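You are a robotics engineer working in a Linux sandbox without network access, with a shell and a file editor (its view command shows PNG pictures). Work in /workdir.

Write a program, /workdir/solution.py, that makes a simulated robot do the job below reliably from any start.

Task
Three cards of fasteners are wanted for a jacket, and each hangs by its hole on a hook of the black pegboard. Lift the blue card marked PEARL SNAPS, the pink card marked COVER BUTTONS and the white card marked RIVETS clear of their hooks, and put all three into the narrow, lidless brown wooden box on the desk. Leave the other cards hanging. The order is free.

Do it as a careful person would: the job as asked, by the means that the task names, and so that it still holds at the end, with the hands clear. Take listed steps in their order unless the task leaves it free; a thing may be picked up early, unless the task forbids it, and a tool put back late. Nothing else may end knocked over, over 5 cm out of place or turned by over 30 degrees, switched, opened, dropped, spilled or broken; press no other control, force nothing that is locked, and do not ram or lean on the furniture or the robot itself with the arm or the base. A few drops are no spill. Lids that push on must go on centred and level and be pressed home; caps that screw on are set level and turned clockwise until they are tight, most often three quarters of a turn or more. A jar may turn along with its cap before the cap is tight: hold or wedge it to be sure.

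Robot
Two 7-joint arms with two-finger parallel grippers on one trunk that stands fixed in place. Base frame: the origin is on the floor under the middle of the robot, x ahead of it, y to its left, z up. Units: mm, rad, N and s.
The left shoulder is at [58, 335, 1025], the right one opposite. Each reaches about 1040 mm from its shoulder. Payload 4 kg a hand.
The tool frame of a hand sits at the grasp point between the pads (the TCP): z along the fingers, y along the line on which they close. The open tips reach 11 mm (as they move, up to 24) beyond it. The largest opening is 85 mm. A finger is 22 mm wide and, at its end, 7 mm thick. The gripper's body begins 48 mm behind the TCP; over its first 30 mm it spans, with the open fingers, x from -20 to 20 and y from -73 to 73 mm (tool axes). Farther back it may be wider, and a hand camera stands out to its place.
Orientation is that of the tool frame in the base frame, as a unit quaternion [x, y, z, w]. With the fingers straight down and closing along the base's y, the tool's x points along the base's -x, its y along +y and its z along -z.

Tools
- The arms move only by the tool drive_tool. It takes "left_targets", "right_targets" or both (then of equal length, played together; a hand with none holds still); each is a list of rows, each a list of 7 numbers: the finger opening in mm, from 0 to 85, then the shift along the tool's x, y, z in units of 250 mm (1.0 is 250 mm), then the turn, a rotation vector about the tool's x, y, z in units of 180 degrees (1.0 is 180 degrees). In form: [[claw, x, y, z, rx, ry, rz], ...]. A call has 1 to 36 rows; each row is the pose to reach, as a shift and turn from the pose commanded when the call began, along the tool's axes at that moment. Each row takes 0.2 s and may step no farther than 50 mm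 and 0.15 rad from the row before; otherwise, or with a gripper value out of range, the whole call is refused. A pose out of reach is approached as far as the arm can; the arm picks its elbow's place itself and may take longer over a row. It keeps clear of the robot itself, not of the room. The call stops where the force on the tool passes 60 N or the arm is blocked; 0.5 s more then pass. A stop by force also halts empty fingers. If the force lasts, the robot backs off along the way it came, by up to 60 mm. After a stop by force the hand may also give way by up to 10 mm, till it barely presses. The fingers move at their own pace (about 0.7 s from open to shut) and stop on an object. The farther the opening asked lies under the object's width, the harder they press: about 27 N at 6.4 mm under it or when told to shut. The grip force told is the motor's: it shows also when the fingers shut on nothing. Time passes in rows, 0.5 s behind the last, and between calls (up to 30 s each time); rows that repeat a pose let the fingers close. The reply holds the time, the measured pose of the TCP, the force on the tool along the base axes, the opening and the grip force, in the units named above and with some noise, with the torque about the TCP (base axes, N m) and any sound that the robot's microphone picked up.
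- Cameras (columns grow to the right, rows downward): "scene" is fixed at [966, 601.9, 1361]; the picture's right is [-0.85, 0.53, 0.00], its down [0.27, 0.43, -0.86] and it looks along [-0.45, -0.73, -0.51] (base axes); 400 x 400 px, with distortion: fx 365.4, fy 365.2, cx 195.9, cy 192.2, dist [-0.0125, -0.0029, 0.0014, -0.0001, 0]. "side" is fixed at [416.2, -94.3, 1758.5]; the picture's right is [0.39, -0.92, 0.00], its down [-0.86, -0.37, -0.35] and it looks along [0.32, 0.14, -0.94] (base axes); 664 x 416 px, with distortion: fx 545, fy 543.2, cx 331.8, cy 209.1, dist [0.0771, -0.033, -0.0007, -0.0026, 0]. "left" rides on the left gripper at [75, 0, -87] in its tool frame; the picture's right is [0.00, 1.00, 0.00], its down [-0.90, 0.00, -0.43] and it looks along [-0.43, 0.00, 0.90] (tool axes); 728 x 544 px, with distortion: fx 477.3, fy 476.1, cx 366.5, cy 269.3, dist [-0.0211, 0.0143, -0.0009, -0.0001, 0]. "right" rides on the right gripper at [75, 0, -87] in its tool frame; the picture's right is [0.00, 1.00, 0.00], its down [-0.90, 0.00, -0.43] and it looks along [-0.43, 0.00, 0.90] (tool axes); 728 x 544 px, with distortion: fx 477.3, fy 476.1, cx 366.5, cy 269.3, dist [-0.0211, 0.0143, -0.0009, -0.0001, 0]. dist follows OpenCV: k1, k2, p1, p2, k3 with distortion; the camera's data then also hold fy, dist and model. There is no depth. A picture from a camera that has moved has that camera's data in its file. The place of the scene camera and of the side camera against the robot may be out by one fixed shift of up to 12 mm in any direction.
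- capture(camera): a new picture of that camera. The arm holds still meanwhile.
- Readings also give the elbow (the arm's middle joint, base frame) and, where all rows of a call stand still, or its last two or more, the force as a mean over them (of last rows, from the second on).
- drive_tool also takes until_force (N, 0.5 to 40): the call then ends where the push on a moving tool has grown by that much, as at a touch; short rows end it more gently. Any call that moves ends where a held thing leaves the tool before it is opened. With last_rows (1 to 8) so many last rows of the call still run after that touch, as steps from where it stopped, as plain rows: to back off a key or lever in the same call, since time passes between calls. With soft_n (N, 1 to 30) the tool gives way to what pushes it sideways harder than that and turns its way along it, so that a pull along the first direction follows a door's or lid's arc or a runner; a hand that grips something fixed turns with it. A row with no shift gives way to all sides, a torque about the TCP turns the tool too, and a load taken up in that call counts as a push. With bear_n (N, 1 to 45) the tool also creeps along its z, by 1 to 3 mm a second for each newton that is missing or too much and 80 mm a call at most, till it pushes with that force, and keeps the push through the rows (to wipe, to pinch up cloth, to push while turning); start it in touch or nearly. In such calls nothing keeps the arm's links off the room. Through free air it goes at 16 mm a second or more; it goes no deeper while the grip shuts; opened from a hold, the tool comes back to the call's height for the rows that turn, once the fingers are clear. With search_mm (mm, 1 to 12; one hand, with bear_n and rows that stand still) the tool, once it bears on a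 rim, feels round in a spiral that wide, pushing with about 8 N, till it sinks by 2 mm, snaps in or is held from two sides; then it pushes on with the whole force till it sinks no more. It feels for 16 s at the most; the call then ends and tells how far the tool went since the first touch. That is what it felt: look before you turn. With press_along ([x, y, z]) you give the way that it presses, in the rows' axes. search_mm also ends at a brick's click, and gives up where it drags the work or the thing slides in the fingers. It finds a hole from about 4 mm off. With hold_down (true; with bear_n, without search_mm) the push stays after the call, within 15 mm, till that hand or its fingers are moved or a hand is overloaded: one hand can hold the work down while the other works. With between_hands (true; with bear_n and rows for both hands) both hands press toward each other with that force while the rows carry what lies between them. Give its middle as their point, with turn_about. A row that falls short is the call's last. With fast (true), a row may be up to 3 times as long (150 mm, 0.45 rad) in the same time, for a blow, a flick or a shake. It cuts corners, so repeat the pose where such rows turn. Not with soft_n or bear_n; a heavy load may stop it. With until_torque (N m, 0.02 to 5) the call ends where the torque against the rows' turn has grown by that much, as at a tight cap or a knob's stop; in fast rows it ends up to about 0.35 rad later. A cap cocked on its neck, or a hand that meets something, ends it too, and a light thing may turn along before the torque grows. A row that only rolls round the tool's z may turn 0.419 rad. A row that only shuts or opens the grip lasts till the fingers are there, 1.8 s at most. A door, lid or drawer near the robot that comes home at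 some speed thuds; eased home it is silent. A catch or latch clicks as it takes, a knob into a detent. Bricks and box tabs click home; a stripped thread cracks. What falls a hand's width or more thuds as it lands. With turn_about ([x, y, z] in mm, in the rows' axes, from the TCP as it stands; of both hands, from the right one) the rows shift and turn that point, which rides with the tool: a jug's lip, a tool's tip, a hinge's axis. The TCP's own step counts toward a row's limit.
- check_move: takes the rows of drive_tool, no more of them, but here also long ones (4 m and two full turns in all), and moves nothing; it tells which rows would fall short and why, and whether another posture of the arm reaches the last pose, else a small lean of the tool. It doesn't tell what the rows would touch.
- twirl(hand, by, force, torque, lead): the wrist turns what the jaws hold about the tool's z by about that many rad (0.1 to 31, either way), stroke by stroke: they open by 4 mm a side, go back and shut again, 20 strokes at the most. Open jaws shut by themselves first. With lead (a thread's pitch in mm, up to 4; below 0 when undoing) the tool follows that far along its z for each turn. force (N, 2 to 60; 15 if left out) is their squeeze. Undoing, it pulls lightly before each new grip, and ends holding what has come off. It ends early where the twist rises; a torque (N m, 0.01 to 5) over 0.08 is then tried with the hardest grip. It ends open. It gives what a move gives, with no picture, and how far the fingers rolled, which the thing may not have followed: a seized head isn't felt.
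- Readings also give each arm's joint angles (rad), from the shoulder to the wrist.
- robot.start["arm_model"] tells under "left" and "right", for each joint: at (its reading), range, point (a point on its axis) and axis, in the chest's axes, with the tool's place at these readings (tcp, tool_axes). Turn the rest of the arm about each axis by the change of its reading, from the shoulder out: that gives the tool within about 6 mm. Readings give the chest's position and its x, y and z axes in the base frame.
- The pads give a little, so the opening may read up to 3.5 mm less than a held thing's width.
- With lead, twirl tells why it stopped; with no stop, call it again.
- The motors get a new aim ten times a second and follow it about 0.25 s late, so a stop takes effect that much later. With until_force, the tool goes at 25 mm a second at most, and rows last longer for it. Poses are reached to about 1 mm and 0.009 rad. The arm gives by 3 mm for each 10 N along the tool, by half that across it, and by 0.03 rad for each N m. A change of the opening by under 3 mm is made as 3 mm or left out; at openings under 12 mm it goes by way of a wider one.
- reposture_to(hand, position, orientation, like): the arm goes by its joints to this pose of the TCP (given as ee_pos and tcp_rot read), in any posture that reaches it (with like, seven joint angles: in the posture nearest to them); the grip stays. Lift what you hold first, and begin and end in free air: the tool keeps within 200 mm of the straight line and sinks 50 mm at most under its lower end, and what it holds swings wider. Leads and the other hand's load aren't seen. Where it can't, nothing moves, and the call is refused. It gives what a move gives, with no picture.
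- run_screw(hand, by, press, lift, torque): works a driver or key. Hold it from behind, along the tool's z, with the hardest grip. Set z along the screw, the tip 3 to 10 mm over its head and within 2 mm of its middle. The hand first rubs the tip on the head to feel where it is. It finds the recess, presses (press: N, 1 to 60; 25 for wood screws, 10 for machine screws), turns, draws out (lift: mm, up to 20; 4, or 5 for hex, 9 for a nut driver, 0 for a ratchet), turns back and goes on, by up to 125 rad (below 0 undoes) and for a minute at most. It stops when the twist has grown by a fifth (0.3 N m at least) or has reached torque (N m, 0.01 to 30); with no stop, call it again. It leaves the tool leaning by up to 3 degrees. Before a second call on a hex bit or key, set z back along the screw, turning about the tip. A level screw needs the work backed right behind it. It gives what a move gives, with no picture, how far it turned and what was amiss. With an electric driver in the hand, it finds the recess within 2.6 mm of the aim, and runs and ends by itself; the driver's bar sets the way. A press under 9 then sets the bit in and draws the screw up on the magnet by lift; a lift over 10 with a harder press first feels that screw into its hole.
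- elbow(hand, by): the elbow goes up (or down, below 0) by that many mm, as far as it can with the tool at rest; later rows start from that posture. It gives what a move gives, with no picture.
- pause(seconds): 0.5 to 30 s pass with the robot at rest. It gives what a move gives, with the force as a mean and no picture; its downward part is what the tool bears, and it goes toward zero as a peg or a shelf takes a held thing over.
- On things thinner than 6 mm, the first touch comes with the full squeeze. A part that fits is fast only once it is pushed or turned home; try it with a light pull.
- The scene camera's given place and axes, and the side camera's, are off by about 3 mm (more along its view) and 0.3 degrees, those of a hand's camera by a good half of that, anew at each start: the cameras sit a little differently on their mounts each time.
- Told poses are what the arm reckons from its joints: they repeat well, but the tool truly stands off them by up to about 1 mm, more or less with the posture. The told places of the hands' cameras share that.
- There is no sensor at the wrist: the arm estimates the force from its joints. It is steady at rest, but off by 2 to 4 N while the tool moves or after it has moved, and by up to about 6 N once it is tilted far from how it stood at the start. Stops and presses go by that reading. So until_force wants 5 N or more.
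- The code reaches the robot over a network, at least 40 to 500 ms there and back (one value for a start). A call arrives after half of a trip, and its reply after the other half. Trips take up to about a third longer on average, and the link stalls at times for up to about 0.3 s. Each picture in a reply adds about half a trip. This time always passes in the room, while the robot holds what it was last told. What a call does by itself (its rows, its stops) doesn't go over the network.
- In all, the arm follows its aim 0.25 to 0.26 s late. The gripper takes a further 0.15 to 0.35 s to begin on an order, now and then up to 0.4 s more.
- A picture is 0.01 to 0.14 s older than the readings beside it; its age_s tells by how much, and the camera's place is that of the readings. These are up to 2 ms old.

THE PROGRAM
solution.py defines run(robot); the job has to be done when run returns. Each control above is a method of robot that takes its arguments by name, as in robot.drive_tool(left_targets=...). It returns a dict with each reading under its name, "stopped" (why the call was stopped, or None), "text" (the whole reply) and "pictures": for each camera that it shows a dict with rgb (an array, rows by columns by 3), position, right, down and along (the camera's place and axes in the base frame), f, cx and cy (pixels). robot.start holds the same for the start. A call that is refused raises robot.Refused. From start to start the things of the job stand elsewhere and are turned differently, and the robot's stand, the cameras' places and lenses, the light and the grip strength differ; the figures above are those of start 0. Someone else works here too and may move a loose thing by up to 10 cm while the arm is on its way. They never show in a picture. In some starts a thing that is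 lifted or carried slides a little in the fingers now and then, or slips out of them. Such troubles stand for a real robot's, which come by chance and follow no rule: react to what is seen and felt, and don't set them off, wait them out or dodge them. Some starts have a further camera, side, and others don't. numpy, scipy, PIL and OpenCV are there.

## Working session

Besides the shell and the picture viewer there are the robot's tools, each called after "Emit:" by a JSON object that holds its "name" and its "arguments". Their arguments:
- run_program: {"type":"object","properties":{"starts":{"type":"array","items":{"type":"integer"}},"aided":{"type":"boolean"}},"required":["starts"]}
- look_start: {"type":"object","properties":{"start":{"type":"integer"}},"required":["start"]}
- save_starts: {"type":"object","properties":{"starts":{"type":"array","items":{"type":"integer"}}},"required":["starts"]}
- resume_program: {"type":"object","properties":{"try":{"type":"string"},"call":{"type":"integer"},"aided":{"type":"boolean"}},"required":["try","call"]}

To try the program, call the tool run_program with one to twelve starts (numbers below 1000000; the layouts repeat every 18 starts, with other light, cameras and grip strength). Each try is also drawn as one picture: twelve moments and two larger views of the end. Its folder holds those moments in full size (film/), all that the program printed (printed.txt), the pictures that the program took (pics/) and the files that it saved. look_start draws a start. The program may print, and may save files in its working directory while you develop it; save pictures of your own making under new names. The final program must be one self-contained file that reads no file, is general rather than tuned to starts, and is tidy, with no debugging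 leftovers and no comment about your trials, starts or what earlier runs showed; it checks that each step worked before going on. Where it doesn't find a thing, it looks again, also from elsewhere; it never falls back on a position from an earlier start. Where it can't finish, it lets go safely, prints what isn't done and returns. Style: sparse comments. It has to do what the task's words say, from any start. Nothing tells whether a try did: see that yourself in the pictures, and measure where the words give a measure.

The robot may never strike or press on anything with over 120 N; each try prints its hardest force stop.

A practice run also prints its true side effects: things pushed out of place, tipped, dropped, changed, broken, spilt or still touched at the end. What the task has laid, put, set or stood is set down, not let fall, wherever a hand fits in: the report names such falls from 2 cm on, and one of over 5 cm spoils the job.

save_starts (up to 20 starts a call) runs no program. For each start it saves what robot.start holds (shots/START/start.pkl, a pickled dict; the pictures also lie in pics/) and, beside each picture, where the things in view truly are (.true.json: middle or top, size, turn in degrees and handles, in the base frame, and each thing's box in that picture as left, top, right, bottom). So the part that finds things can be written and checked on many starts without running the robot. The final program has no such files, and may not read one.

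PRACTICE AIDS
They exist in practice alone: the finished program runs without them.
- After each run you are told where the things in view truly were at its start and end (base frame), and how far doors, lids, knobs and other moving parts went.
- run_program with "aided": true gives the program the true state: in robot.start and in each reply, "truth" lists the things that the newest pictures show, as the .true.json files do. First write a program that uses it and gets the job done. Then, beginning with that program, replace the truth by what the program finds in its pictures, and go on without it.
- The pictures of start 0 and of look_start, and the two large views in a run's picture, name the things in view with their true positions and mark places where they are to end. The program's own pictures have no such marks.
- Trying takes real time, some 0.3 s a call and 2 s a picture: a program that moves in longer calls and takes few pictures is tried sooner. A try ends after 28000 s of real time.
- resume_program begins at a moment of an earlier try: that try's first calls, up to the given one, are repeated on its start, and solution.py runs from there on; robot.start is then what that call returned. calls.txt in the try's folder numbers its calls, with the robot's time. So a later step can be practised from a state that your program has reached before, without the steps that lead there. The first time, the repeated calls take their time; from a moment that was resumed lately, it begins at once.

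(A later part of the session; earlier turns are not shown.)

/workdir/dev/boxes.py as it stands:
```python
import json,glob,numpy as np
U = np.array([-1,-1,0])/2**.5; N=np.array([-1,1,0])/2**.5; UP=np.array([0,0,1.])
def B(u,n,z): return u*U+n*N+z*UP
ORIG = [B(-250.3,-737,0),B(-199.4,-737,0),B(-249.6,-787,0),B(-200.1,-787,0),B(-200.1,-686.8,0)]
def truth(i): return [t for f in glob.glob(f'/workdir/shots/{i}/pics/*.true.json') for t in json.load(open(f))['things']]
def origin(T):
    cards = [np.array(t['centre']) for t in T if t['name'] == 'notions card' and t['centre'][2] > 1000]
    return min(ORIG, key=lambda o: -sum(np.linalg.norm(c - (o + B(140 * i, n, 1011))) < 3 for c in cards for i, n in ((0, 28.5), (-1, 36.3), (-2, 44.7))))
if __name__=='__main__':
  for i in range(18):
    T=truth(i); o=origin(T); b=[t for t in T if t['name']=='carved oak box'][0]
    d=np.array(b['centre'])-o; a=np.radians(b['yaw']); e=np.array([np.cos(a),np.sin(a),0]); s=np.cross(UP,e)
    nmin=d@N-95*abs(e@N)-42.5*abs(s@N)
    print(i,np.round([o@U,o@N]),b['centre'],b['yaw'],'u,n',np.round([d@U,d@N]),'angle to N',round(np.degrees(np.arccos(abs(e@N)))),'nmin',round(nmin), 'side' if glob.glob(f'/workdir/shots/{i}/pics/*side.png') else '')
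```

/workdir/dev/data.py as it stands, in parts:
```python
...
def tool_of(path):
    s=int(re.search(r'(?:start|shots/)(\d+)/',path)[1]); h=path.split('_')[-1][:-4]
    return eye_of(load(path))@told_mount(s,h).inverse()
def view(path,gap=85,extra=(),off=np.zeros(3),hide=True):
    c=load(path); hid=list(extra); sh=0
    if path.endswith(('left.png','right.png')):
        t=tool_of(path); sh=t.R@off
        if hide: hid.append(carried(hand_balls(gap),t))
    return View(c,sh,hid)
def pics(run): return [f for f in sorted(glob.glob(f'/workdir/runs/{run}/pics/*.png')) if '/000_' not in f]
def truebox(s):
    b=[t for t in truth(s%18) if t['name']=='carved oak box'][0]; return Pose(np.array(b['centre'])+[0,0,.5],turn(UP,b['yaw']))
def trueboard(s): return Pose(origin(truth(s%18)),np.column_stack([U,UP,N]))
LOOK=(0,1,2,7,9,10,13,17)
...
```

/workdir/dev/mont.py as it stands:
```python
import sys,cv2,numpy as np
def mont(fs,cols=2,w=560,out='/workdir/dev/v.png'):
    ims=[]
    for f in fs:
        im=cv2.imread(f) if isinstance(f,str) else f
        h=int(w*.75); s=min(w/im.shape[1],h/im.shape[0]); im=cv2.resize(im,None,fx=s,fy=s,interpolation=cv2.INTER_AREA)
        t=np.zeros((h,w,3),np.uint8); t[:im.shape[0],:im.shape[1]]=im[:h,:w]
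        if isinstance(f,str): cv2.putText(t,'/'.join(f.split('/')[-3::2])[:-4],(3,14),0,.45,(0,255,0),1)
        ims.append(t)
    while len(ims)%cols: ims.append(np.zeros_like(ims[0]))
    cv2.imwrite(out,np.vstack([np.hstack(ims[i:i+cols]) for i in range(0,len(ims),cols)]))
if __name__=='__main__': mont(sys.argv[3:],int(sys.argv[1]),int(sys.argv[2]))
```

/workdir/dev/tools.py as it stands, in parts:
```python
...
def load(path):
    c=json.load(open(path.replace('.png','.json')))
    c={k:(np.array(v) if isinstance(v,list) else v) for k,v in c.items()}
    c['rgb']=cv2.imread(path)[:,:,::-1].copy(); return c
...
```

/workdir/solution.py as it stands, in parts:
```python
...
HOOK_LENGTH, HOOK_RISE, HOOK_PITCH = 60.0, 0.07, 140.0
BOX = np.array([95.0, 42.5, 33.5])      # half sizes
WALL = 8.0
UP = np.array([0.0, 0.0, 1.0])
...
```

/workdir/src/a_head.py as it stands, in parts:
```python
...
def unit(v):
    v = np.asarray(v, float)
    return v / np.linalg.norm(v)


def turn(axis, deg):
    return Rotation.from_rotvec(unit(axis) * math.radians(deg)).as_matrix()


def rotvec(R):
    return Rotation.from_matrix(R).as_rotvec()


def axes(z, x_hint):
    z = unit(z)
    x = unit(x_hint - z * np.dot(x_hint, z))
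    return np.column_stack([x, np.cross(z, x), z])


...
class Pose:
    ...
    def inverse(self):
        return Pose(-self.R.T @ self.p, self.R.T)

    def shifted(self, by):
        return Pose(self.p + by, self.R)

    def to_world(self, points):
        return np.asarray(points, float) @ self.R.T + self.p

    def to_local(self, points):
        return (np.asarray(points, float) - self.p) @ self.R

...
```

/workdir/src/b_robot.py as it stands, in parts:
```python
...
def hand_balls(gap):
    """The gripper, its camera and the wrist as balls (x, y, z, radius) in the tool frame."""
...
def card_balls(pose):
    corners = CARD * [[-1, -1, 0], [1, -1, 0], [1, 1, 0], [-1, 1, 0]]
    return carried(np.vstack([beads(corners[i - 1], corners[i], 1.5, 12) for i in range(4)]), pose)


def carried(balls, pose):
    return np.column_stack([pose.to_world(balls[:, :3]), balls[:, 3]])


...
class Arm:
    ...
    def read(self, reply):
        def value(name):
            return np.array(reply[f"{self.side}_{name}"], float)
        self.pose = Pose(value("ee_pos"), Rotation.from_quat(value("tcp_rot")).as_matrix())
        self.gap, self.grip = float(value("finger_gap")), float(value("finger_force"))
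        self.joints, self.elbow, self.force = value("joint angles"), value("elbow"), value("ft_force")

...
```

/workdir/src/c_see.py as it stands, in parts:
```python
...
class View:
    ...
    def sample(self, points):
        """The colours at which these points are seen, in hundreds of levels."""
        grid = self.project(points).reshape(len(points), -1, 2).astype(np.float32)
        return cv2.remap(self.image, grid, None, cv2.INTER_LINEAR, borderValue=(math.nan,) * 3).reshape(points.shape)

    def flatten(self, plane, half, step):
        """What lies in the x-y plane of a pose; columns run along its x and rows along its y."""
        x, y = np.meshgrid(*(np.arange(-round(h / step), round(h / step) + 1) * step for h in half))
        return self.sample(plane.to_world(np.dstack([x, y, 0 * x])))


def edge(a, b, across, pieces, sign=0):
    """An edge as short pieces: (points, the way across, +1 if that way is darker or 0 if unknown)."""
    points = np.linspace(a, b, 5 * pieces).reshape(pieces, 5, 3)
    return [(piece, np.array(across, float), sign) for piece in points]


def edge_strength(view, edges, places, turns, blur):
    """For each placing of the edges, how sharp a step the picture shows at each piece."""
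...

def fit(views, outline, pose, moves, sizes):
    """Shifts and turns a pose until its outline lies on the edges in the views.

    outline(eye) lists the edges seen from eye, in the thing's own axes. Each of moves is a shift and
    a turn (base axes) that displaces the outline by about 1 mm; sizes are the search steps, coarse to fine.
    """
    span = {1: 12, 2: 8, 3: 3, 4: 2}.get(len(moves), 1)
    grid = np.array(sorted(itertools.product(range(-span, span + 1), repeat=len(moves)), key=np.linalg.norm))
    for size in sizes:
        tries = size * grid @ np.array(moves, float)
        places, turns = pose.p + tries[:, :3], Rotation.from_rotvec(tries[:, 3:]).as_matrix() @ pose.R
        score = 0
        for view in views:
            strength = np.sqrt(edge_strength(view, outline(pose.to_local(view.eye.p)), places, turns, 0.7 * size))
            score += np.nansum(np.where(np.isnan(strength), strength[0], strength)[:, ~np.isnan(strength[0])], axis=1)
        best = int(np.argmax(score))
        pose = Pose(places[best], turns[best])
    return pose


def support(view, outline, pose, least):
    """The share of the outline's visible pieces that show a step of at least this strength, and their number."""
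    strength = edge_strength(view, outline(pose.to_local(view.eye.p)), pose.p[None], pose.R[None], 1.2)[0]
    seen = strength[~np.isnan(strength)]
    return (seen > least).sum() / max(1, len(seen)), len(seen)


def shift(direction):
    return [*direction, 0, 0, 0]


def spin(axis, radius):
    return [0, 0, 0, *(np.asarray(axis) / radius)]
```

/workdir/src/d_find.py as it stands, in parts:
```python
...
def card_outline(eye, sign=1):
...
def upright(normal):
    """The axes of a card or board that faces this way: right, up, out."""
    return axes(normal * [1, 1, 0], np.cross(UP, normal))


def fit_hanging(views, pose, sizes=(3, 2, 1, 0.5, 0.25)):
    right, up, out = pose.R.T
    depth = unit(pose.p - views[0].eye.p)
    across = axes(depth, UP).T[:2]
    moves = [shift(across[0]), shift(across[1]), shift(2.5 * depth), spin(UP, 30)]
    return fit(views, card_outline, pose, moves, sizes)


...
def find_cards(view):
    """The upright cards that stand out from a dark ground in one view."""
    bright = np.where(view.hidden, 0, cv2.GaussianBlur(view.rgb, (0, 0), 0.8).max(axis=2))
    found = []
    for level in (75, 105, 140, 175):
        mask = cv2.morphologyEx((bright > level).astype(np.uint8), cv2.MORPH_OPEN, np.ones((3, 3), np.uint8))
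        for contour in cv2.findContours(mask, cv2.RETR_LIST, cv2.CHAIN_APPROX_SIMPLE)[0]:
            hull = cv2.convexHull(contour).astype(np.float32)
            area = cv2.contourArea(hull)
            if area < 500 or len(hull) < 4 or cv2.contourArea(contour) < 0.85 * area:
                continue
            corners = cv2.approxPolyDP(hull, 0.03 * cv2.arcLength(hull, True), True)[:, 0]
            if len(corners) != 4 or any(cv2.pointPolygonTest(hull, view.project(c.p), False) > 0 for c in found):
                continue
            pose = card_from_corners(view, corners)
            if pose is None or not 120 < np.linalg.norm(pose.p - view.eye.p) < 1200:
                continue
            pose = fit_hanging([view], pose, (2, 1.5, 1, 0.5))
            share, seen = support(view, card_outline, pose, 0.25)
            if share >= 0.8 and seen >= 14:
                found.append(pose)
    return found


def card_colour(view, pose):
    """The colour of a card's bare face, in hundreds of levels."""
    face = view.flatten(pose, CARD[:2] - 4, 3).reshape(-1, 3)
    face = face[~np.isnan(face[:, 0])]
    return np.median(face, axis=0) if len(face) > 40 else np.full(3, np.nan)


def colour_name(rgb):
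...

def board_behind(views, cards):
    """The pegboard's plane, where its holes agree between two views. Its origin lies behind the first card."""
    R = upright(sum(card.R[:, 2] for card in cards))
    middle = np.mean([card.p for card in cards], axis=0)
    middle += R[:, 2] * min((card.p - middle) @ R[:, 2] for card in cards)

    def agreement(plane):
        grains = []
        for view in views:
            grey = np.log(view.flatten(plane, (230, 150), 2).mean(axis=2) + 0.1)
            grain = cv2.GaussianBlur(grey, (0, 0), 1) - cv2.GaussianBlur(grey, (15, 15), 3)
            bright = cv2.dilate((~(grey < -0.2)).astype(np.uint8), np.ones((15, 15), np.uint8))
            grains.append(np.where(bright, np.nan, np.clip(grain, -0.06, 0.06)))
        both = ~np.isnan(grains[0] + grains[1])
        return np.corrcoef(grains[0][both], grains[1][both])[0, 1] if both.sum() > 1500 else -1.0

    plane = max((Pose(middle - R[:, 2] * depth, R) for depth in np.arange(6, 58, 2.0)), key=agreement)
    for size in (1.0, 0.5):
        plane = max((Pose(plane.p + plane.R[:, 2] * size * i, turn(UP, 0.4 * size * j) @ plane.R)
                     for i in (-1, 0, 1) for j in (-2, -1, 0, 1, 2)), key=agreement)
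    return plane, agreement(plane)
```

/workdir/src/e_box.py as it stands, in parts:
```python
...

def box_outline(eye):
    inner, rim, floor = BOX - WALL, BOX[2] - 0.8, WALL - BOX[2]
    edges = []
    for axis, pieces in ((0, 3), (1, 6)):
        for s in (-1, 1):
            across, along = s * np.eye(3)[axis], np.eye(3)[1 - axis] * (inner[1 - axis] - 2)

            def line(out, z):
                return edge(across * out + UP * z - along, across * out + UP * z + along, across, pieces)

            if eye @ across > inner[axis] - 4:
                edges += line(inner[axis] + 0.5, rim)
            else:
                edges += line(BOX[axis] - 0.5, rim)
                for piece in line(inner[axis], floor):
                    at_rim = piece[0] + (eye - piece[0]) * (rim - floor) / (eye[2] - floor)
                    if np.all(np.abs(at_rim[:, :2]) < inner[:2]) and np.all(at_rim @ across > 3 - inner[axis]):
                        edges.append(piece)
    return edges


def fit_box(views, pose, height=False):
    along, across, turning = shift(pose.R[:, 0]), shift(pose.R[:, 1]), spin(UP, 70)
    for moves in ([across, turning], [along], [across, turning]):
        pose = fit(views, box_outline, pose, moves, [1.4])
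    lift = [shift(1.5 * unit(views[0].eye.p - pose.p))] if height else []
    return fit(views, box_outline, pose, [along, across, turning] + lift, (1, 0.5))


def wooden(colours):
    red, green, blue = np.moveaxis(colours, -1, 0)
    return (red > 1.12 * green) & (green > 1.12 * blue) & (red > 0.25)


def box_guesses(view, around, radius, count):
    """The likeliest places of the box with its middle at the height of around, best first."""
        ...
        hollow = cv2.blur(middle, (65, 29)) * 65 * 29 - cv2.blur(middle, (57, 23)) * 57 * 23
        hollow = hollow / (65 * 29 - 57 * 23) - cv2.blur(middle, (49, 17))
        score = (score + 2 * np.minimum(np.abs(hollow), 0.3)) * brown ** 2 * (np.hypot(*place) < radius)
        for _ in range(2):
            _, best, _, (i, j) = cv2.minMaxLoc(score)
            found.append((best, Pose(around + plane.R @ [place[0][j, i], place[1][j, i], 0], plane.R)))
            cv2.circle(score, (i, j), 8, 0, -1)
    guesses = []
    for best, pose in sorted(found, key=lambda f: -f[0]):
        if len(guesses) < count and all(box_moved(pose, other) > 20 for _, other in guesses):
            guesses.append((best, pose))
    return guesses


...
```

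```bash
cd /workdir && cat > dev/e11.py <<'E'
exec(open('/workdir/dev/data.py').read())
OFF=pickle.load(open('dev/off.pkl','rb'))
for s in LOOK:
    b=trueboard(s); p=pics(f'009_start{s}'); V=[view(f,off=OFF[s,'right']) for f in p[2:]]; out=[]
    for pair,c in (((1,2),[0,1011.4,28.5]),((0,3),[-280,1011.6,44.7]),((0,2),[0,1011.4,28.5])):
        W=[V[i] for i in pair]; cs=[x for x in find_cards(W[0]) if np.linalg.norm(b.to_local(x.p)-c)<30]
        x=fit_hanging(W[::-1],cs[0],(1.5,1,.5,.25)); pl,a=board_behind(W,[x])
        out+=[b.to_local(x.p)-c,np.array([b.to_local(pl.p)[2],np.degrees(rotvec(b.R.T@pl.R))[1],a*10]),'|']
    print(s,*out)
P='/workdir/runs/008_start5/pics/'; b=truebox(5)
def err(p,b): return np.array([*b.to_local(p.p),np.degrees(np.arcsin(p.R[:,0]@b.R[:,1]*np.sign(p.R[:,0]@b.R[:,0])))])
w=np.array([-.53,0,.848]); up=np.array([-.848,0,-.53]); nominal=Pose(np.array([-26,0,21.]),np.column_stack([-w,up,np.cross(-w,up)]))
for r,l in ((32,33),(66,67),(99,100)):
    t=tool_of(P+'%03d_right.png'%r); L=view(P+'%03d_left.png'%l,off=OFF[5,'left'],extra=[carried(hand_balls(3),t)])
    o=lambda e:card_outline(e,0)
    c=fit([L],o,t@nominal,[shift(t.R[:,0]),shift(t.R[:,2]),spin(t.R[:,1],50)],(5,3,2,1,.5))
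    print(t.to_local(c.p),np.degrees(rotvec(nominal.R.T@t.R.T@c.R)),support(L,o,c,.12))
for r in (37,71,104,47,81,113):
    f=P+'%03d_right.png'%r; t=tool_of(f); balls=card_balls(t@nominal); balls[:,3]=6
    R=view(f,gap=3 if r in(37,71,104) else 12,off=OFF[5,'right'],extra=[balls])
    print(r,*[err(fit_box([R],Pose(b.p+d,b.R@turn(UP,a))),b) for d,a in (([0,0,0],0),([4,-4,0],2),([-6,-3,0],-3))],support(R,box_outline,b,.03),support(R,box_outline,b.shifted([20,10,0]),.03))
    if r in (47,81,113):
      for v in (R,view(P+'%03d_left.png'%(r+1),off=OFF[5,'left'])):
        a=v.flatten(b.shifted(UP*-5),(55,22),3).reshape(-1,3); a=a[~np.isnan(a[:,0])]; k=a[~wooden(a)]
        print('    ',len(a),len(k),np.median(k,0)*100,colour_name(np.median(k,0)))
E
python3 dev/e11.py
```

```text
0 [-2.  -1.1 -0.4] [-0.4  0.6  9. ] | [-2.4 -0.5  1.1] [ 0.8 -0.1  9.3] | [-2.1 -1.3 -0.7] [-1.2  0.5  7.9] |
1 [-0.5  0.4  0.7] [-0.3 -0.1  8.8] | [-0.5  0.8  1. ] [ 0.7 -1.4  9. ] | [-0.5  0.4  1.2] [ 1.2 -0.2  8. ] |
2 [ 0.5 -0.3  0.3] [1.3 0.2 9. ] | [1.1 0.1 0.5] [1.2 1.  9. ] | [ 0.7 -0.3  0.7] [ 0.7 -0.   7.6] |
7 [ 0.7 -0.8  0.3] [2.3 0.3 8.9] | [ 0.8 -0.3  0.1] [-0.2 -0.9  9. ] | [ 1.  -1.   1.2] [ 1.2 -0.3  8.1] |
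9 [-0.5 -1.   0.9] [0.9 0.4 9. ] | [ 0.5 -0.8  2.1] [ 2.3 -0.9  9.3] | [ 0.3 -1.   2. ] [ 3.  -0.6  7.6] |
10 [-1.2 -2.   1. ] [-2.   0.6  8.7] | [-0.9 -1.5  1.3] [1.5 0.9 9.2] | [-1.7 -2.   0.5] [1.5 0.2 8. ] |
13 [-0.8 -0.6  0. ] [-1.  -0.3  8.5] | [-0.3 -0.1  0. ] [0.7 1.1 9.2] | [-0.7 -0.4  0. ] [ 1.  -0.4  6.8] |
17 [ 0.8 -1.  -0.3] [3.7 0.4 8.2] | [ 0.7 -0.6  0.8] [ 3.  -0.3  8.8] | [-0.6 -0.9 -0.3] [ 0.7 -0.1  7.4] |
[-30.5   0.   26.5] [ 0. -0. -4.] (np.float64(0.9411764705882353), 17)
[-27.5   0.   22. ] [-0.  -0.   1.7] (np.float64(0.9411764705882353), 17)
[-22.5   0.   24.5] [-0. -0.  8.] (np.float64(1.0), 17)
37 [-1.4  7.   0.  -0.4] [-1.3  7.   0.  -0.3] [-1.3  7.2  0.   0.1] (np.float64(0.8), 5) (np.float64(0.0), 7)
71 [11.7  0.1  0.   0.8] [-0.9 -1.4  0.  -0.2] [11.8  3.7  0.   3.1] (np.float64(0.8333333333333334), 6) (np.float64(0.0), 7)
104 [-0.4 -2.   0.  -0.8] [11.2 -1.   0.   0.9] [-0.3 -1.7  0.  -0.4] (np.float64(0.8333333333333334), 6) (np.float64(0.2857142857142857), 7)
47 [11.6 -0.4  0.   0.8] [12.   3.9  0.   3.3] [11.5  0.1  0.   1.3] (np.float64(0.8), 5) (np.float64(0.0), 5)
     130 130 [167.4 197.7 238.5] blue
     555 481 [134.5 155.5 187. ] blue
81 [15.4 -1.4  0.  -0.4] [-1.4 -0.9  0.   0.2] [15.8 -0.6  0.   0.4] (np.float64(1.0), 5) (np.float64(0.2), 5)
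     137 137 [236.1 207.6 214.5] pink
     555 478 [219.6 169.5 172. ] pink
113 [ 5.6 -0.9  0.   0.4] [ 5.6 -1.2  0.   0.1] [ 5.2 11.   0.   4.2] (np.float64(0.8333333333333334), 6) (np.float64(0.16666666666666666), 6)
     169 169 [246.6 252.2 249.2] white
     555 452 [207.8 198.5 184.9] white
```

```bash
cd /workdir && python3 - <<'E'
s=open('src/c_see.py').read()
a=s.index("def fit(views"); b=s.index("def support(")
s=s[:a]+'''def fit(views, outline, pose, moves, sizes, knee=0.6):
    """Shifts and turns a pose until its outline lies on the edges in the views.

    outline(eye) lists the edges seen from eye, in the thing's own axes. Each of moves is a shift and a
    turn (base axes) that displaces the outline by about 1 mm; sizes are the search steps, coarse to fine.
    Edges much stronger than knee all count alike.
    """
    span = {1: 12, 2: 8, 3: 3, 4: 2}[len(moves)]
    grid = np.array(sorted(itertools.product(range(-span, span + 1), repeat=len(moves)), key=np.linalg.norm))
    for size in sizes:
        tries = size * grid @ np.array(moves, float)
        places, turns = pose.p + tries[:, :3], Rotation.from_rotvec(tries[:, 3:]).as_matrix() @ pose.R
        score = 0
        for view in views:
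            strength = edge_strength(view, outline(pose.to_local(view.eye.p)), places, turns, 0.7 * size)
            strength = np.where(np.isnan(strength), strength[0], strength)[:, ~np.isnan(strength[0])]
            score += (strength / (strength + knee)).sum(axis=1)
        best = int(np.argmax(score))
        pose = Pose(places[best], turns[best])
    return pose


def support(views, outline, pose, least):
    """The share of the outline's visible pieces that show a step of at least this strength, and their number."""
    strength = np.hstack([edge_strength(view, outline(pose.to_local(view.eye.p)), pose.p[None], pose.R[None], 1.2)[0]
                          for view in views])
    seen = strength[~np.isnan(strength)]
    return (seen > least).sum() / max(1, len(seen)), len(seen)


'''+s[s.index("def shift(direction"):]
open('src/c_see.py','w').write(s)

s=open('src/d_find.py').read()
s=s.replace("support(view, card_outline","support([view], card_outline")
s=s.replace("""def card_colour(view""",'''def fit_held(view, tool, held):
    """Where a pinched card sits in the tool frame, or None if the view doesn't show it there."""
    def outline(eye):
        return card_outline(eye, 0)

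    x, y, z = tool.R.T
    guesses = [Pose(held.p, turn([0, 1, 0], deg) @ held.R) for deg in (0, -20, 20)]
    fits = [fit([view], outline, tool @ guess, [shift(x), shift(z), spin(y, 50)], (4, 3, 2, 1, 0.5), 0.3)
            for guess in guesses]
    (share, seen), pose = max(((support([view], outline, pose, 0.12), pose) for pose in fits), key=lambda f: f[0])
    return tool.inverse() @ pose if share >= 0.75 and seen >= 10 else None


def card_colour(view''')
s=s.replace('''    """The pegboard's plane, where its holes agree between two views. Its origin lies behind the first card."""
    R = upright(sum(card.R[:, 2] for card in cards))
    middle = np.mean([card.p for card in cards], axis=0)
    middle += R[:, 2] * min((card.p - middle) @ R[:, 2] for card in cards)
''','''    """The plane behind a card on which the pegboard's holes agree between two views, or None."""
''').replace("def board_behind(views, cards):","def board_behind(views, card, R):")
s=s.replace("Pose(middle - R[:, 2] * depth, R) for depth in np.arange(6, 58, 2.0)","Pose(card.p - R[:, 2] * depth, R) for depth in np.arange(6, HOOK_LENGTH, 2.0)")
s=s.replace("""    for size in (1.0, 0.5):
        plane = max((Pose(plane.p + plane.R[:, 2] * size * i, turn(UP, 0.4 * size * j) @ plane.R)
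                     for i in (-1, 0, 1) for j in (-2, -1, 0, 1, 2)), key=agreement)
    return plane, agreement(plane)""","""    for size in (1.0, 0.5):
        plane = max((Pose(plane.p + plane.R[:, 2] * size * i, turn(UP, 0.4 * size * j) @ plane.R)
                     for i in (-1, 0, 1) for j in (-1, 0, 1)), key=agreement)
    return plane if agreement(plane) > 0.4 else None""")
open('src/d_find.py','w').write(s)

s=open('src/e_box.py').read()
a=s.index("def box_outline"); b=s.index("def wooden")
s=s[:a]+'''def box_outline(eye, empty=False):
    """The rim's near inner and far outer edges, and in an empty box the floor's."""
    inner, rim, floor = BOX - WALL, BOX[2] - 0.8, WALL - BOX[2]
    edges = []
    for axis, pieces in ((0, 4), (1, 8)):
        for s in (-1, 1):
            across, along = s * np.eye(3)[axis], np.eye(3)[1 - axis] * (inner[1 - axis] - 2)

            def line(out, z):
                return edge(across * out + UP * z - along, across * out + UP * z + along, across, pieces)

            near = eye @ across > inner[axis] - 4
            edges += line(inner[axis] + 0.5 if near else BOX[axis] - 0.5, rim)
            for piece in line(inner[axis], floor) if empty and not near else ():
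                at_rim = piece[0] + (eye - piece[0]) * (rim - floor) / (eye[2] - floor)
                if np.all(np.abs(at_rim[:, :2]) < inner[:2]) and np.all(at_rim @ across > 3 - inner[axis]):
                    edges.append(piece)
    return edges


def fit_box(views, pose, empty, height=False):
    def outline(eye):
        return box_outline(eye, empty)

    along, across, turning = shift(pose.R[:, 0]), shift(pose.R[:, 1]), spin(UP, 70)
    for moves in ([across, turning], [along], [across, turning]):
        pose = fit(views, outline, pose, moves, [1.4], 0.08)
    lift = [shift(1.5 * unit(views[0].eye.p - pose.p))] if height else []
    return fit(views, outline, pose, [along, across, turning] + lift, (1, 0.5), 0.15)


def box_score(views, pose, empty):
    """How well the views bear out a box here, up to 1: crisp edges, and wood all round the rim."""
    def outline(eye):
        return box_outline(eye, empty)

    corners = (BOX - [WALL / 2, WALL / 2, 0]) * [[-1, -1, 1], [1, -1, 1], [1, 1, 1], [-1, 1, 1]]
    ring = pose.to_world([np.linspace(corners[i - 1], corners[i], 20) for i in range(4)])
    colours = np.vstack([view.sample(ring).reshape(-1, 3) for view in views])
    colours = colours[~np.isnan(colours[:, 0])]
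    if len(colours) < 15:
        return 0.0
    return np.mean([support(views, outline, pose, least)[0] for least in (0.02, 0.04, 0.08)]) * wooden(colours).mean()


'''+s[b:]
s=s.replace("""            guesses.append((best, pose))""","""            guesses.append(pose)""").replace("for _, other in guesses","for other in guesses").replace("    for best, pose in sorted(found","    for _, pose in sorted(found")
s+='''def find_box(views, around, radius, empty):
    """The box's pose near around and its score."""
    guesses = [guess for view in views for guess in box_guesses(view, around, radius, 2)]
    fits = [fit_box(views, guess, empty) for guess in guesses]
    return max(((pose, box_score(views, pose, empty)) for pose in fits), key=lambda found: found[1])


'''
open('src/e_box.py','w').write(s)
E
cat > dev/e8.py <<'E'
exec(open('/workdir/dev/data.py').read())
OFF=pickle.load(open('dev/off.pkl','rb'))
def err(p,b): return np.array([*b.to_local(p.p),np.degrees(np.arcsin(p.R[:,0]@b.R[:,1]*np.sign(p.R[:,0]@b.R[:,0])))])
for s in LOOK:
    b=truebox(s); p=pics(f'009_start{s}'); L=view(p[0],off=OFF[s,'left']); R=view(p[1],off=OFF[s,'right'])
    c=trueboard(s).to_world([-200,793.5,230]); out=[]
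    for V in ([L],[R],[R,L]):
        f,sc=find_box(V,c,330,True); out+=[err(f,b),round(sc,2)]
    t=time.time(); wrong=max(box_score([R,L],fit_box([R,L],b.shifted(b.R@d),True),True) for d in ([45,0,0],[-45,0,0],[0,35,0],[0,-35,0]))
    print(s,*out,err(fit_box([R,L],f,True,True),b),'wrong',round(wrong,2),round(box_score([R,L],f.shifted(b.R@[0,6,0]),True),2))
b=truebox(5)
for l in (4,33,48,67,82,100,114):
    L=view('/workdir/runs/008_start5/pics/%03d_left.png'%l,off=OFF[5,'left']); f,sc=find_box([L],b.p+[30,30,0],150,l<40); print(l,err(f,b),round(sc,2))
E
python3 dev/e8.py
```

```text
0 [-15.4   2.8   0.   -0.1] 0.6 [ 0.6  3.   0.  -0.3] 0.82 [ 0.4  2.7  0.  -0.1] 0.76 [ 0.4  2.7  0.  -0.1] wrong 0.49 0.4
1 [ 2.7  0.6  0.  -0.6] 0.69 [ 0.2 -0.4  0.  -0.3] 0.65 [ 3.1 -0.4  0.  -0.3] 0.57 [ 3.2 -0.1 -0.7 -0.3] wrong 0.45 0.21
2 [-2.2  1.2  0.   0.6] 0.78 [-0.7  2.5  0.  -0.2] 0.7 [-1.3  1.2  0.   0.9] 0.76 [-2.3 -0.1 -1.4  0.1] wrong 0.55 0.5
7 [ 4.   3.1  0.  -0.6] 0.62 [ 1.2 -1.   0.  -0.6] 0.78 [ 3.7  4.   0.  -0.6] 0.6 [ 1.6  3.3 -2.1 -0.6] wrong 0.43 0.36
9 [ 3.6  1.1  0.  -0.9] 0.57 [ 2.2 -2.8  0.  -0.5] 0.81 [ 2.  -2.7  0.  -0.4] 0.54 [ 2.2 -1.8  4.2 -0.4] wrong 0.35 0.41
10 [ 0.2  1.2  0.  -0.3] 0.81 [ 0.2 -1.6  0.  -0.3] 0.86 [ 0.2  0.8  0.  -0.3] 0.77 [ 0.4 -2.1 -2.1 -0.3] wrong 0.56 0.43
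13 [-5.9 -4.6  0.   0.3] 0.76 [-0.9 -1.7  0.  -0.1] 0.82 [-0.6 -1.4  0.  -0.1] 0.68 [-0.7 -1.2  0.7 -0.1] wrong 0.48 0.43
17 [-2.6 -0.9  0.  -0.2] 0.81 [-0.2 -1.9  0.  -0.4] 0.63 [-1.7 -1.5  0.  -0.4] 0.74 [-0.7 -1.2  2.1 -0.4] wrong 0.47 0.41
4 [ 6.7 -0.2  0.  -0.3] 0.69
33 [ 7.2 -0.2  0.   0.1] 0.7
48 [ 6.7 -0.2  0.  -0.3] 0.93
67 [ 7.1 -0.1  0.  -0. ] 0.94
82 [ 7.2 -0.2  0.  -0.3] 0.96
100 [ 6.7 -0.2  0.  -0.3] 0.92
114 [ 6.7 -0.2  0.  -0.3] 0.94
```

```bash
cd /workdir && wc -l src/*.py && cat src/a_head.py src/b_robot.py
```

```text
  101 src/a_head.py
  202 src/b_robot.py
  103 src/c_see.py
  162 src/d_find.py
  103 src/e_box.py
   49 src/t_look.py
  102 src/t_mech.py
  822 total
"""Takes three cards off a pegboard by their faces and lays them in a wooden box.

The right hand does the work. The left hand holds its camera over the desk and watches.
Units are mm and rad; names that end in _deg, and arguments of turn(), are degrees.
"""
import itertools
import math
from dataclasses import dataclass

import cv2
import numpy as np
from scipy.ndimage import map_coordinates
from scipy.optimize import least_squares
from scipy.spatial.transform import Rotation

WANTED = {"PEARL SNAPS": "blue", "COVER BUTTONS": "pink", "RIVETS": "white"}

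CARD = np.array([37.5, 65.0, 1.5])      # half sizes: across, up, through
HOLE_UP = 50.0                          # from a card's middle to the hook it hangs on
HOOK_LENGTH, HOOK_RISE, HOOK_PITCH = 60.0, 0.07, 140.0
BOX = np.array([95.0, 42.5, 33.5])      # half sizes
WALL = 8.0
UP = np.array([0.0, 0.0, 1.0])


class Trouble(Exception):
    """A step did not work."""


# ---------------------------------------------------------------- geometry

def unit(v):
    v = np.asarray(v, float)
    return v / np.linalg.norm(v)


def turn(axis, deg):
    return Rotation.from_rotvec(unit(axis) * math.radians(deg)).as_matrix()


def rotvec(R):
    return Rotation.from_matrix(R).as_rotvec()


def axes(z, x_hint):
    z = unit(z)
    x = unit(x_hint - z * np.dot(x_hint, z))
    return np.column_stack([x, np.cross(z, x), z])


def wrap(a):
    return (a + math.pi) % (2 * math.pi) - math.pi


@dataclass
class Pose:
    p: np.ndarray
    R: np.ndarray

    def __matmul__(self, other):
        return Pose(self.p + self.R @ other.p, self.R @ other.R)

    def inverse(self):
        return Pose(-self.R.T @ self.p, self.R.T)

    def shifted(self, by):
        return Pose(self.p + by, self.R)

    def to_world(self, points):
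        return np.asarray(points, float) @ self.R.T + self.p

    def to_local(self, points):
        return (np.asarray(points, float) - self.p) @ self.R

    def blend(self, other, t):
        part = Rotation.from_rotvec(rotvec(self.R.T @ other.R) * t).as_matrix()
        return Pose(self.p + (other.p - self.p) * t, self.R @ part)

    def apart(self, other):
        return np.linalg.norm(other.p - self.p), np.linalg.norm(rotvec(self.R.T @ other.R))


def steps(start, poses, mm, rad):
    out = []
    for pose in poses:
        far, angle = start.apart(pose)
        n = max(1, math.ceil(far / mm), math.ceil(angle / rad))
        out += [start.blend(pose, i / n) for i in range(1, n + 1)]
        start = pose
    return out


HAND_CAMERA = Pose(np.array([75.0, 0.0, -87.0]), axes([-0.431, 0, 0.9025], np.array([0.0, 1, 0])))


def aiming(eye, target, top):
    """The tool pose that puts its camera at eye, facing target, with top upward in the picture."""
    along = unit(np.asarray(target, float) - eye)
    return Pose(np.asarray(eye, float), axes(along, np.cross(along, top))) @ HAND_CAMERA.inverse()


# ---------------------------------------------------------------- the robot

def tip_reach(gap):
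    """How far the finger tips stand beyond the TCP at this opening."""
    return math.sqrt(57.5 ** 2 - (gap / 2 - 5.7) ** 2) - 32.9


def beads(a, b, radius, step=8.0):
    a, b = np.array(a, float), np.array(b, float)
    n = int(np.linalg.norm(b - a) / step) + 2
    return np.column_stack([np.linspace(a, b, n), np.full(n, radius)])


def hand_balls(gap):
    """The gripper, its camera and the wrist as balls (x, y, z, radius) in the tool frame."""
    h, tip, t = gap / 2, tip_reach(gap), gap / 85
    knuckle = (55.5 + 6.6 * math.sin(t * math.pi / 2), -64 - 24 * t)
    parts = [beads([0, -20, -72], [0, 20, -72], 20), beads([0, 0, -118], [0, 0, -310], 39, 16),
             beads([81, 0, -99], [81, 0, -100], 21), beads([40, 0, -122], [70, 0, -105], 7)]
    for s in (-1, 1):
        for x in (-7.5, 7.5):
            joint, outer = [x, s * (h + 25), tip - 50], [x, s * knuckle[0], knuckle[1]]
            parts += [beads([x, s * (h + 3.5), tip - 3.5], [x, s * (h + 3.5), tip - 34], 3.6, 6),
                      beads([x, s * (h + 8.5), tip - 10], [x, s * (h + 8.5), tip - 34], 3.6, 6),
                      beads([x, s * (h + 7.5), tip - 41], joint, 7, 6), beads(joint, outer, 7, 6),
                      beads(outer, [x, s * 31, -86], 8),
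                      beads([1.75 * x, s * (h + 7.5), tip - 44], [1.75 * x, s * 13, -77], 6.5)]
        parts += [beads([-43, 7 * s, -90], [-43, 7 * s, -110], 15),
                  beads([58 + 10 * s, -35, -151], [58 + 10 * s, 35, -151], 15, 14)]
    return np.vstack(parts)


def card_balls(pose):
    corners = CARD * [[-1, -1, 0], [1, -1, 0], [1, 1, 0], [-1, 1, 0]]
    return carried(np.vstack([beads(corners[i - 1], corners[i], 1.5, 12) for i in range(4)]), pose)


def carried(balls, pose):
    return np.column_stack([pose.to_world(balls[:, :3]), balls[:, 3]])


def clearance(balls, blocks):
    """The least distance between balls and blocks, each block a (pose, half sizes)."""
    least = 500.0
    for pose, half in blocks:
        d = np.abs(pose.to_local(balls[:, :3])) - half
        far = np.linalg.norm(np.maximum(d, 0), axis=1) + np.minimum(d.max(axis=1), 0)
        least = min(least, (far - balls[:, 3]).min())
    return least


class Arm:
    """One arm: its readings, its postures and its moves."""

    SWIVEL = 0.3    # the elbow's lean from straight up, outward

    def __init__(self, robot, side):
        self.robot, self.side = robot, side
        start = robot.start
        model = start["arm_model"][side]
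        points = np.array(model["point"]) + start["chest position"]
        self.shoulder = np.array([points[0][0], points[0][1], points[1][2]])
        self.upper = np.linalg.norm(points[3] - points[1])
        self.fore = np.linalg.norm(points[5] - points[3])
        self.wrist = np.linalg.norm(np.array(model["tcp"]) - model["point"][5])
        self.limits = np.array(model["range"])
        self.mirror = 1 if side == "left" else -1
        self.held = None
        self.read(start)
        self.aim, self.opening = self.pose, min(85.0, self.gap)

    def read(self, reply):
        def value(name):
            return np.array(reply[f"{self.side}_{name}"], float)
        self.pose = Pose(value("ee_pos"), Rotation.from_quat(value("tcp_rot")).as_matrix())
        self.gap, self.grip = float(value("finger_gap")), float(value("finger_force"))
        self.joints, self.elbow, self.force = value("joint angles"), value("elbow"), value("ft_force")

    def posture(self, pose, swivel):
        """Joint angles, elbow and wrist for a tool pose, or None out of reach."""
        wrist = pose.p - self.wrist * pose.R[:, 2]
        far = np.linalg.norm(wrist - self.shoulder)
        if not self.upper - self.fore + 5 < far < self.upper + self.fore - 5:
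            return None
        ring = axes(wrist - self.shoulder, UP)
        along = (self.upper ** 2 - self.fore ** 2 + far ** 2) / (2 * far)
        out = math.sqrt(self.upper ** 2 - along ** 2)
        arm = ring @ [out * math.cos(swivel), -self.mirror * out * math.sin(swivel), along]
        elbow, R, angles = self.shoulder + arm, np.eye(3), []
        for link in (arm, wrist - elbow, pose.R[:, 2]):
            x, y, z = R.T @ unit(link)
            pair = [math.atan2(y, x), math.acos(min(1.0, max(-1.0, z)))]
            if not angles and x < 0:
                pair = [wrap(pair[0] + math.pi), -pair[1]]
            R = R @ Rotation.from_euler("ZY", pair).as_matrix()
            angles += pair
        x, y, _ = -R.T @ pose.R[:, 0]
        m = self.mirror
        return np.array(angles + [math.atan2(y, x)]) * [-m, 1, m, 1, m, 1, m], elbow, wrist

    def swivel(self):
        ring = axes(self.pose.p - self.wrist * self.pose.R[:, 2] - self.shoulder, UP)
        x, y, _ = (self.elbow - self.shoulder) @ ring
        return math.atan2(-self.mirror * y, x)

    def slack(self, joints):
        """How far the joints are from their ends, and the elbow and the wrist from straight."""
        room = np.minimum(joints - self.limits[:, 0], self.limits[:, 1] - joints)
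        return min(room.min(), joints[3] - 0.3, joints[5] - 0.1)

    def rehearse(self, path, blocks, joints=None):
        """The joint slack and the clearance at each pose of a path."""
        hand = hand_balls(self.opening)
        if self.held is not None:
            hand = np.vstack([hand, card_balls(self.held)])
        for pose in path:
            found = self.posture(pose, self.SWIVEL)
            if found is None:
                yield -1.0, -100.0
                continue
            angles, elbow, wrist = found
            if joints is not None:
                angles[[4, 6]] = (joints + wrap(angles - joints))[[4, 6]]
            joints = angles
            balls = [carried(hand, pose), beads(self.shoulder, elbow, 60, 50), beads(elbow, wrist, 55, 50)]
            yield self.slack(joints), clearance(np.vstack(balls), blocks)

    def rows(self, path, gaps):
        back = self.aim.inverse()
        moves = [back @ pose for pose in path]
        return [[float(gap), *map(float, m.p / 250), *map(float, rotvec(m.R) / math.pi)]
                for m, gap in zip(moves, gaps)]

    def play(self, path, gaps, **options):
        """Drives through the rows; False if the arm was stopped or fell short."""
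        while path:
            n = 1
            while n < min(36, len(path)) and self.aim.apart(path[n])[1] < 2.8:
                n += 1
            reply = self.robot.drive_tool(**{f"{self.side}_targets": self.rows(path[:n], gaps[:n])}, **options)
            self.read(reply)
            self.aim, self.opening = path[n - 1], gaps[n - 1]
            far, angle = self.pose.apart(self.aim)
            trace(self.side, reply["t"], self.pose.p, "off %.1f %.3f" % (far, angle), self.joints, "sw %.2f" % self.swivel(), self.force, self.gap, self.grip, reply["stopped"] or "")  # DEBUG
            if reply["stopped"] or "out of reach" in reply["text"] or far > 8 or angle > 0.08:
                trace(reply["text"].splitlines()[-1])  # DEBUG
                self.aim = self.pose
                return False
            path, gaps = path[n:], gaps[n:]
        return True

    def move(self, *poses, mm=40.0, rad=0.13, gap=None, settle=0, **options):
        path = steps(self.aim, poses, mm, rad)
        path += path[-1:] * settle
        return self.play(path, [self.opening if gap is None else gap] * len(path), **options)

    def fingers(self, gap):
        return self.move(self.aim, gap=gap)

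    def routes(self, goal, hubs):
        """Paths to goal: straight or by way of hubs, with the tool rolled either way round."""
        start = self.aim
        quat = Rotation.from_matrix(start.R.T @ goal.R).as_quat()
        roll = math.degrees(wrap(2 * math.atan2(quat[2], quat[3])))
        ways = [([], 0, 1)] + [(via, *span) for via in hubs for span in ((0, 1), (0.3, 1), (0, 0.7))]
        for spin in (roll, roll - math.copysign(360, roll)):
            tilted = Pose(start.p, goal.R @ turn(UP, -spin))
            for via, begin, end in ways:
                corners = np.array([start.p, *via, goal.p])
                legs = np.cumsum([0.0, *(np.linalg.norm(np.diff(corners, axis=0), axis=1) + 1e-3)])
                angle = math.hypot(math.radians(spin), start.apart(tilted)[1]) / (end - begin)
                path = []
                for t in np.linspace(0, 1, math.ceil(max(legs[-1] / 45, angle / 0.135)) + 1)[1:]:
                    s = min(1.0, max(0.0, (t - begin) / (end - begin)))
                    p = np.array([np.interp(t * legs[-1], legs, c) for c in corners.T])
                    path.append(Pose(p, start.blend(tilted, s).R @ turn(UP, spin * s)))
                yield steps(start, path, 48, 0.145)

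    def route(self, goal, blocks, hubs):
        """The shortest path to goal that the joints allow and that keeps clear of blocks."""
        (slack0, room0), = self.rehearse([self.aim], blocks)
        (slack1, room1), = self.rehearse([goal], blocks)
        if slack1 < 0.02 or room1 < 4:
            return None
        need_slack = min(0.15, slack0 - 0.05, slack1 - 0.05)
        for path in sorted(self.routes(goal, hubs), key=len):
            for pose, (slack, room) in zip(path, self.rehearse(path, blocks, self.joints)):
                need_room = min(30, room0 - 3 + 0.1 * pose.apart(self.aim)[0], room1 - 3 + 0.1 * pose.apart(goal)[0])
                if slack < need_slack or room < need_room:
                    break
            else:
                return path
        return None

    def travel(self, goal, blocks, hubs):
        path = self.route(goal, blocks, hubs)
        return path is not None and self.play(path, [self.opening] * len(path))

    def holds(self):
        return 1.2 < self.gap < 7 and self.grip > 8
```

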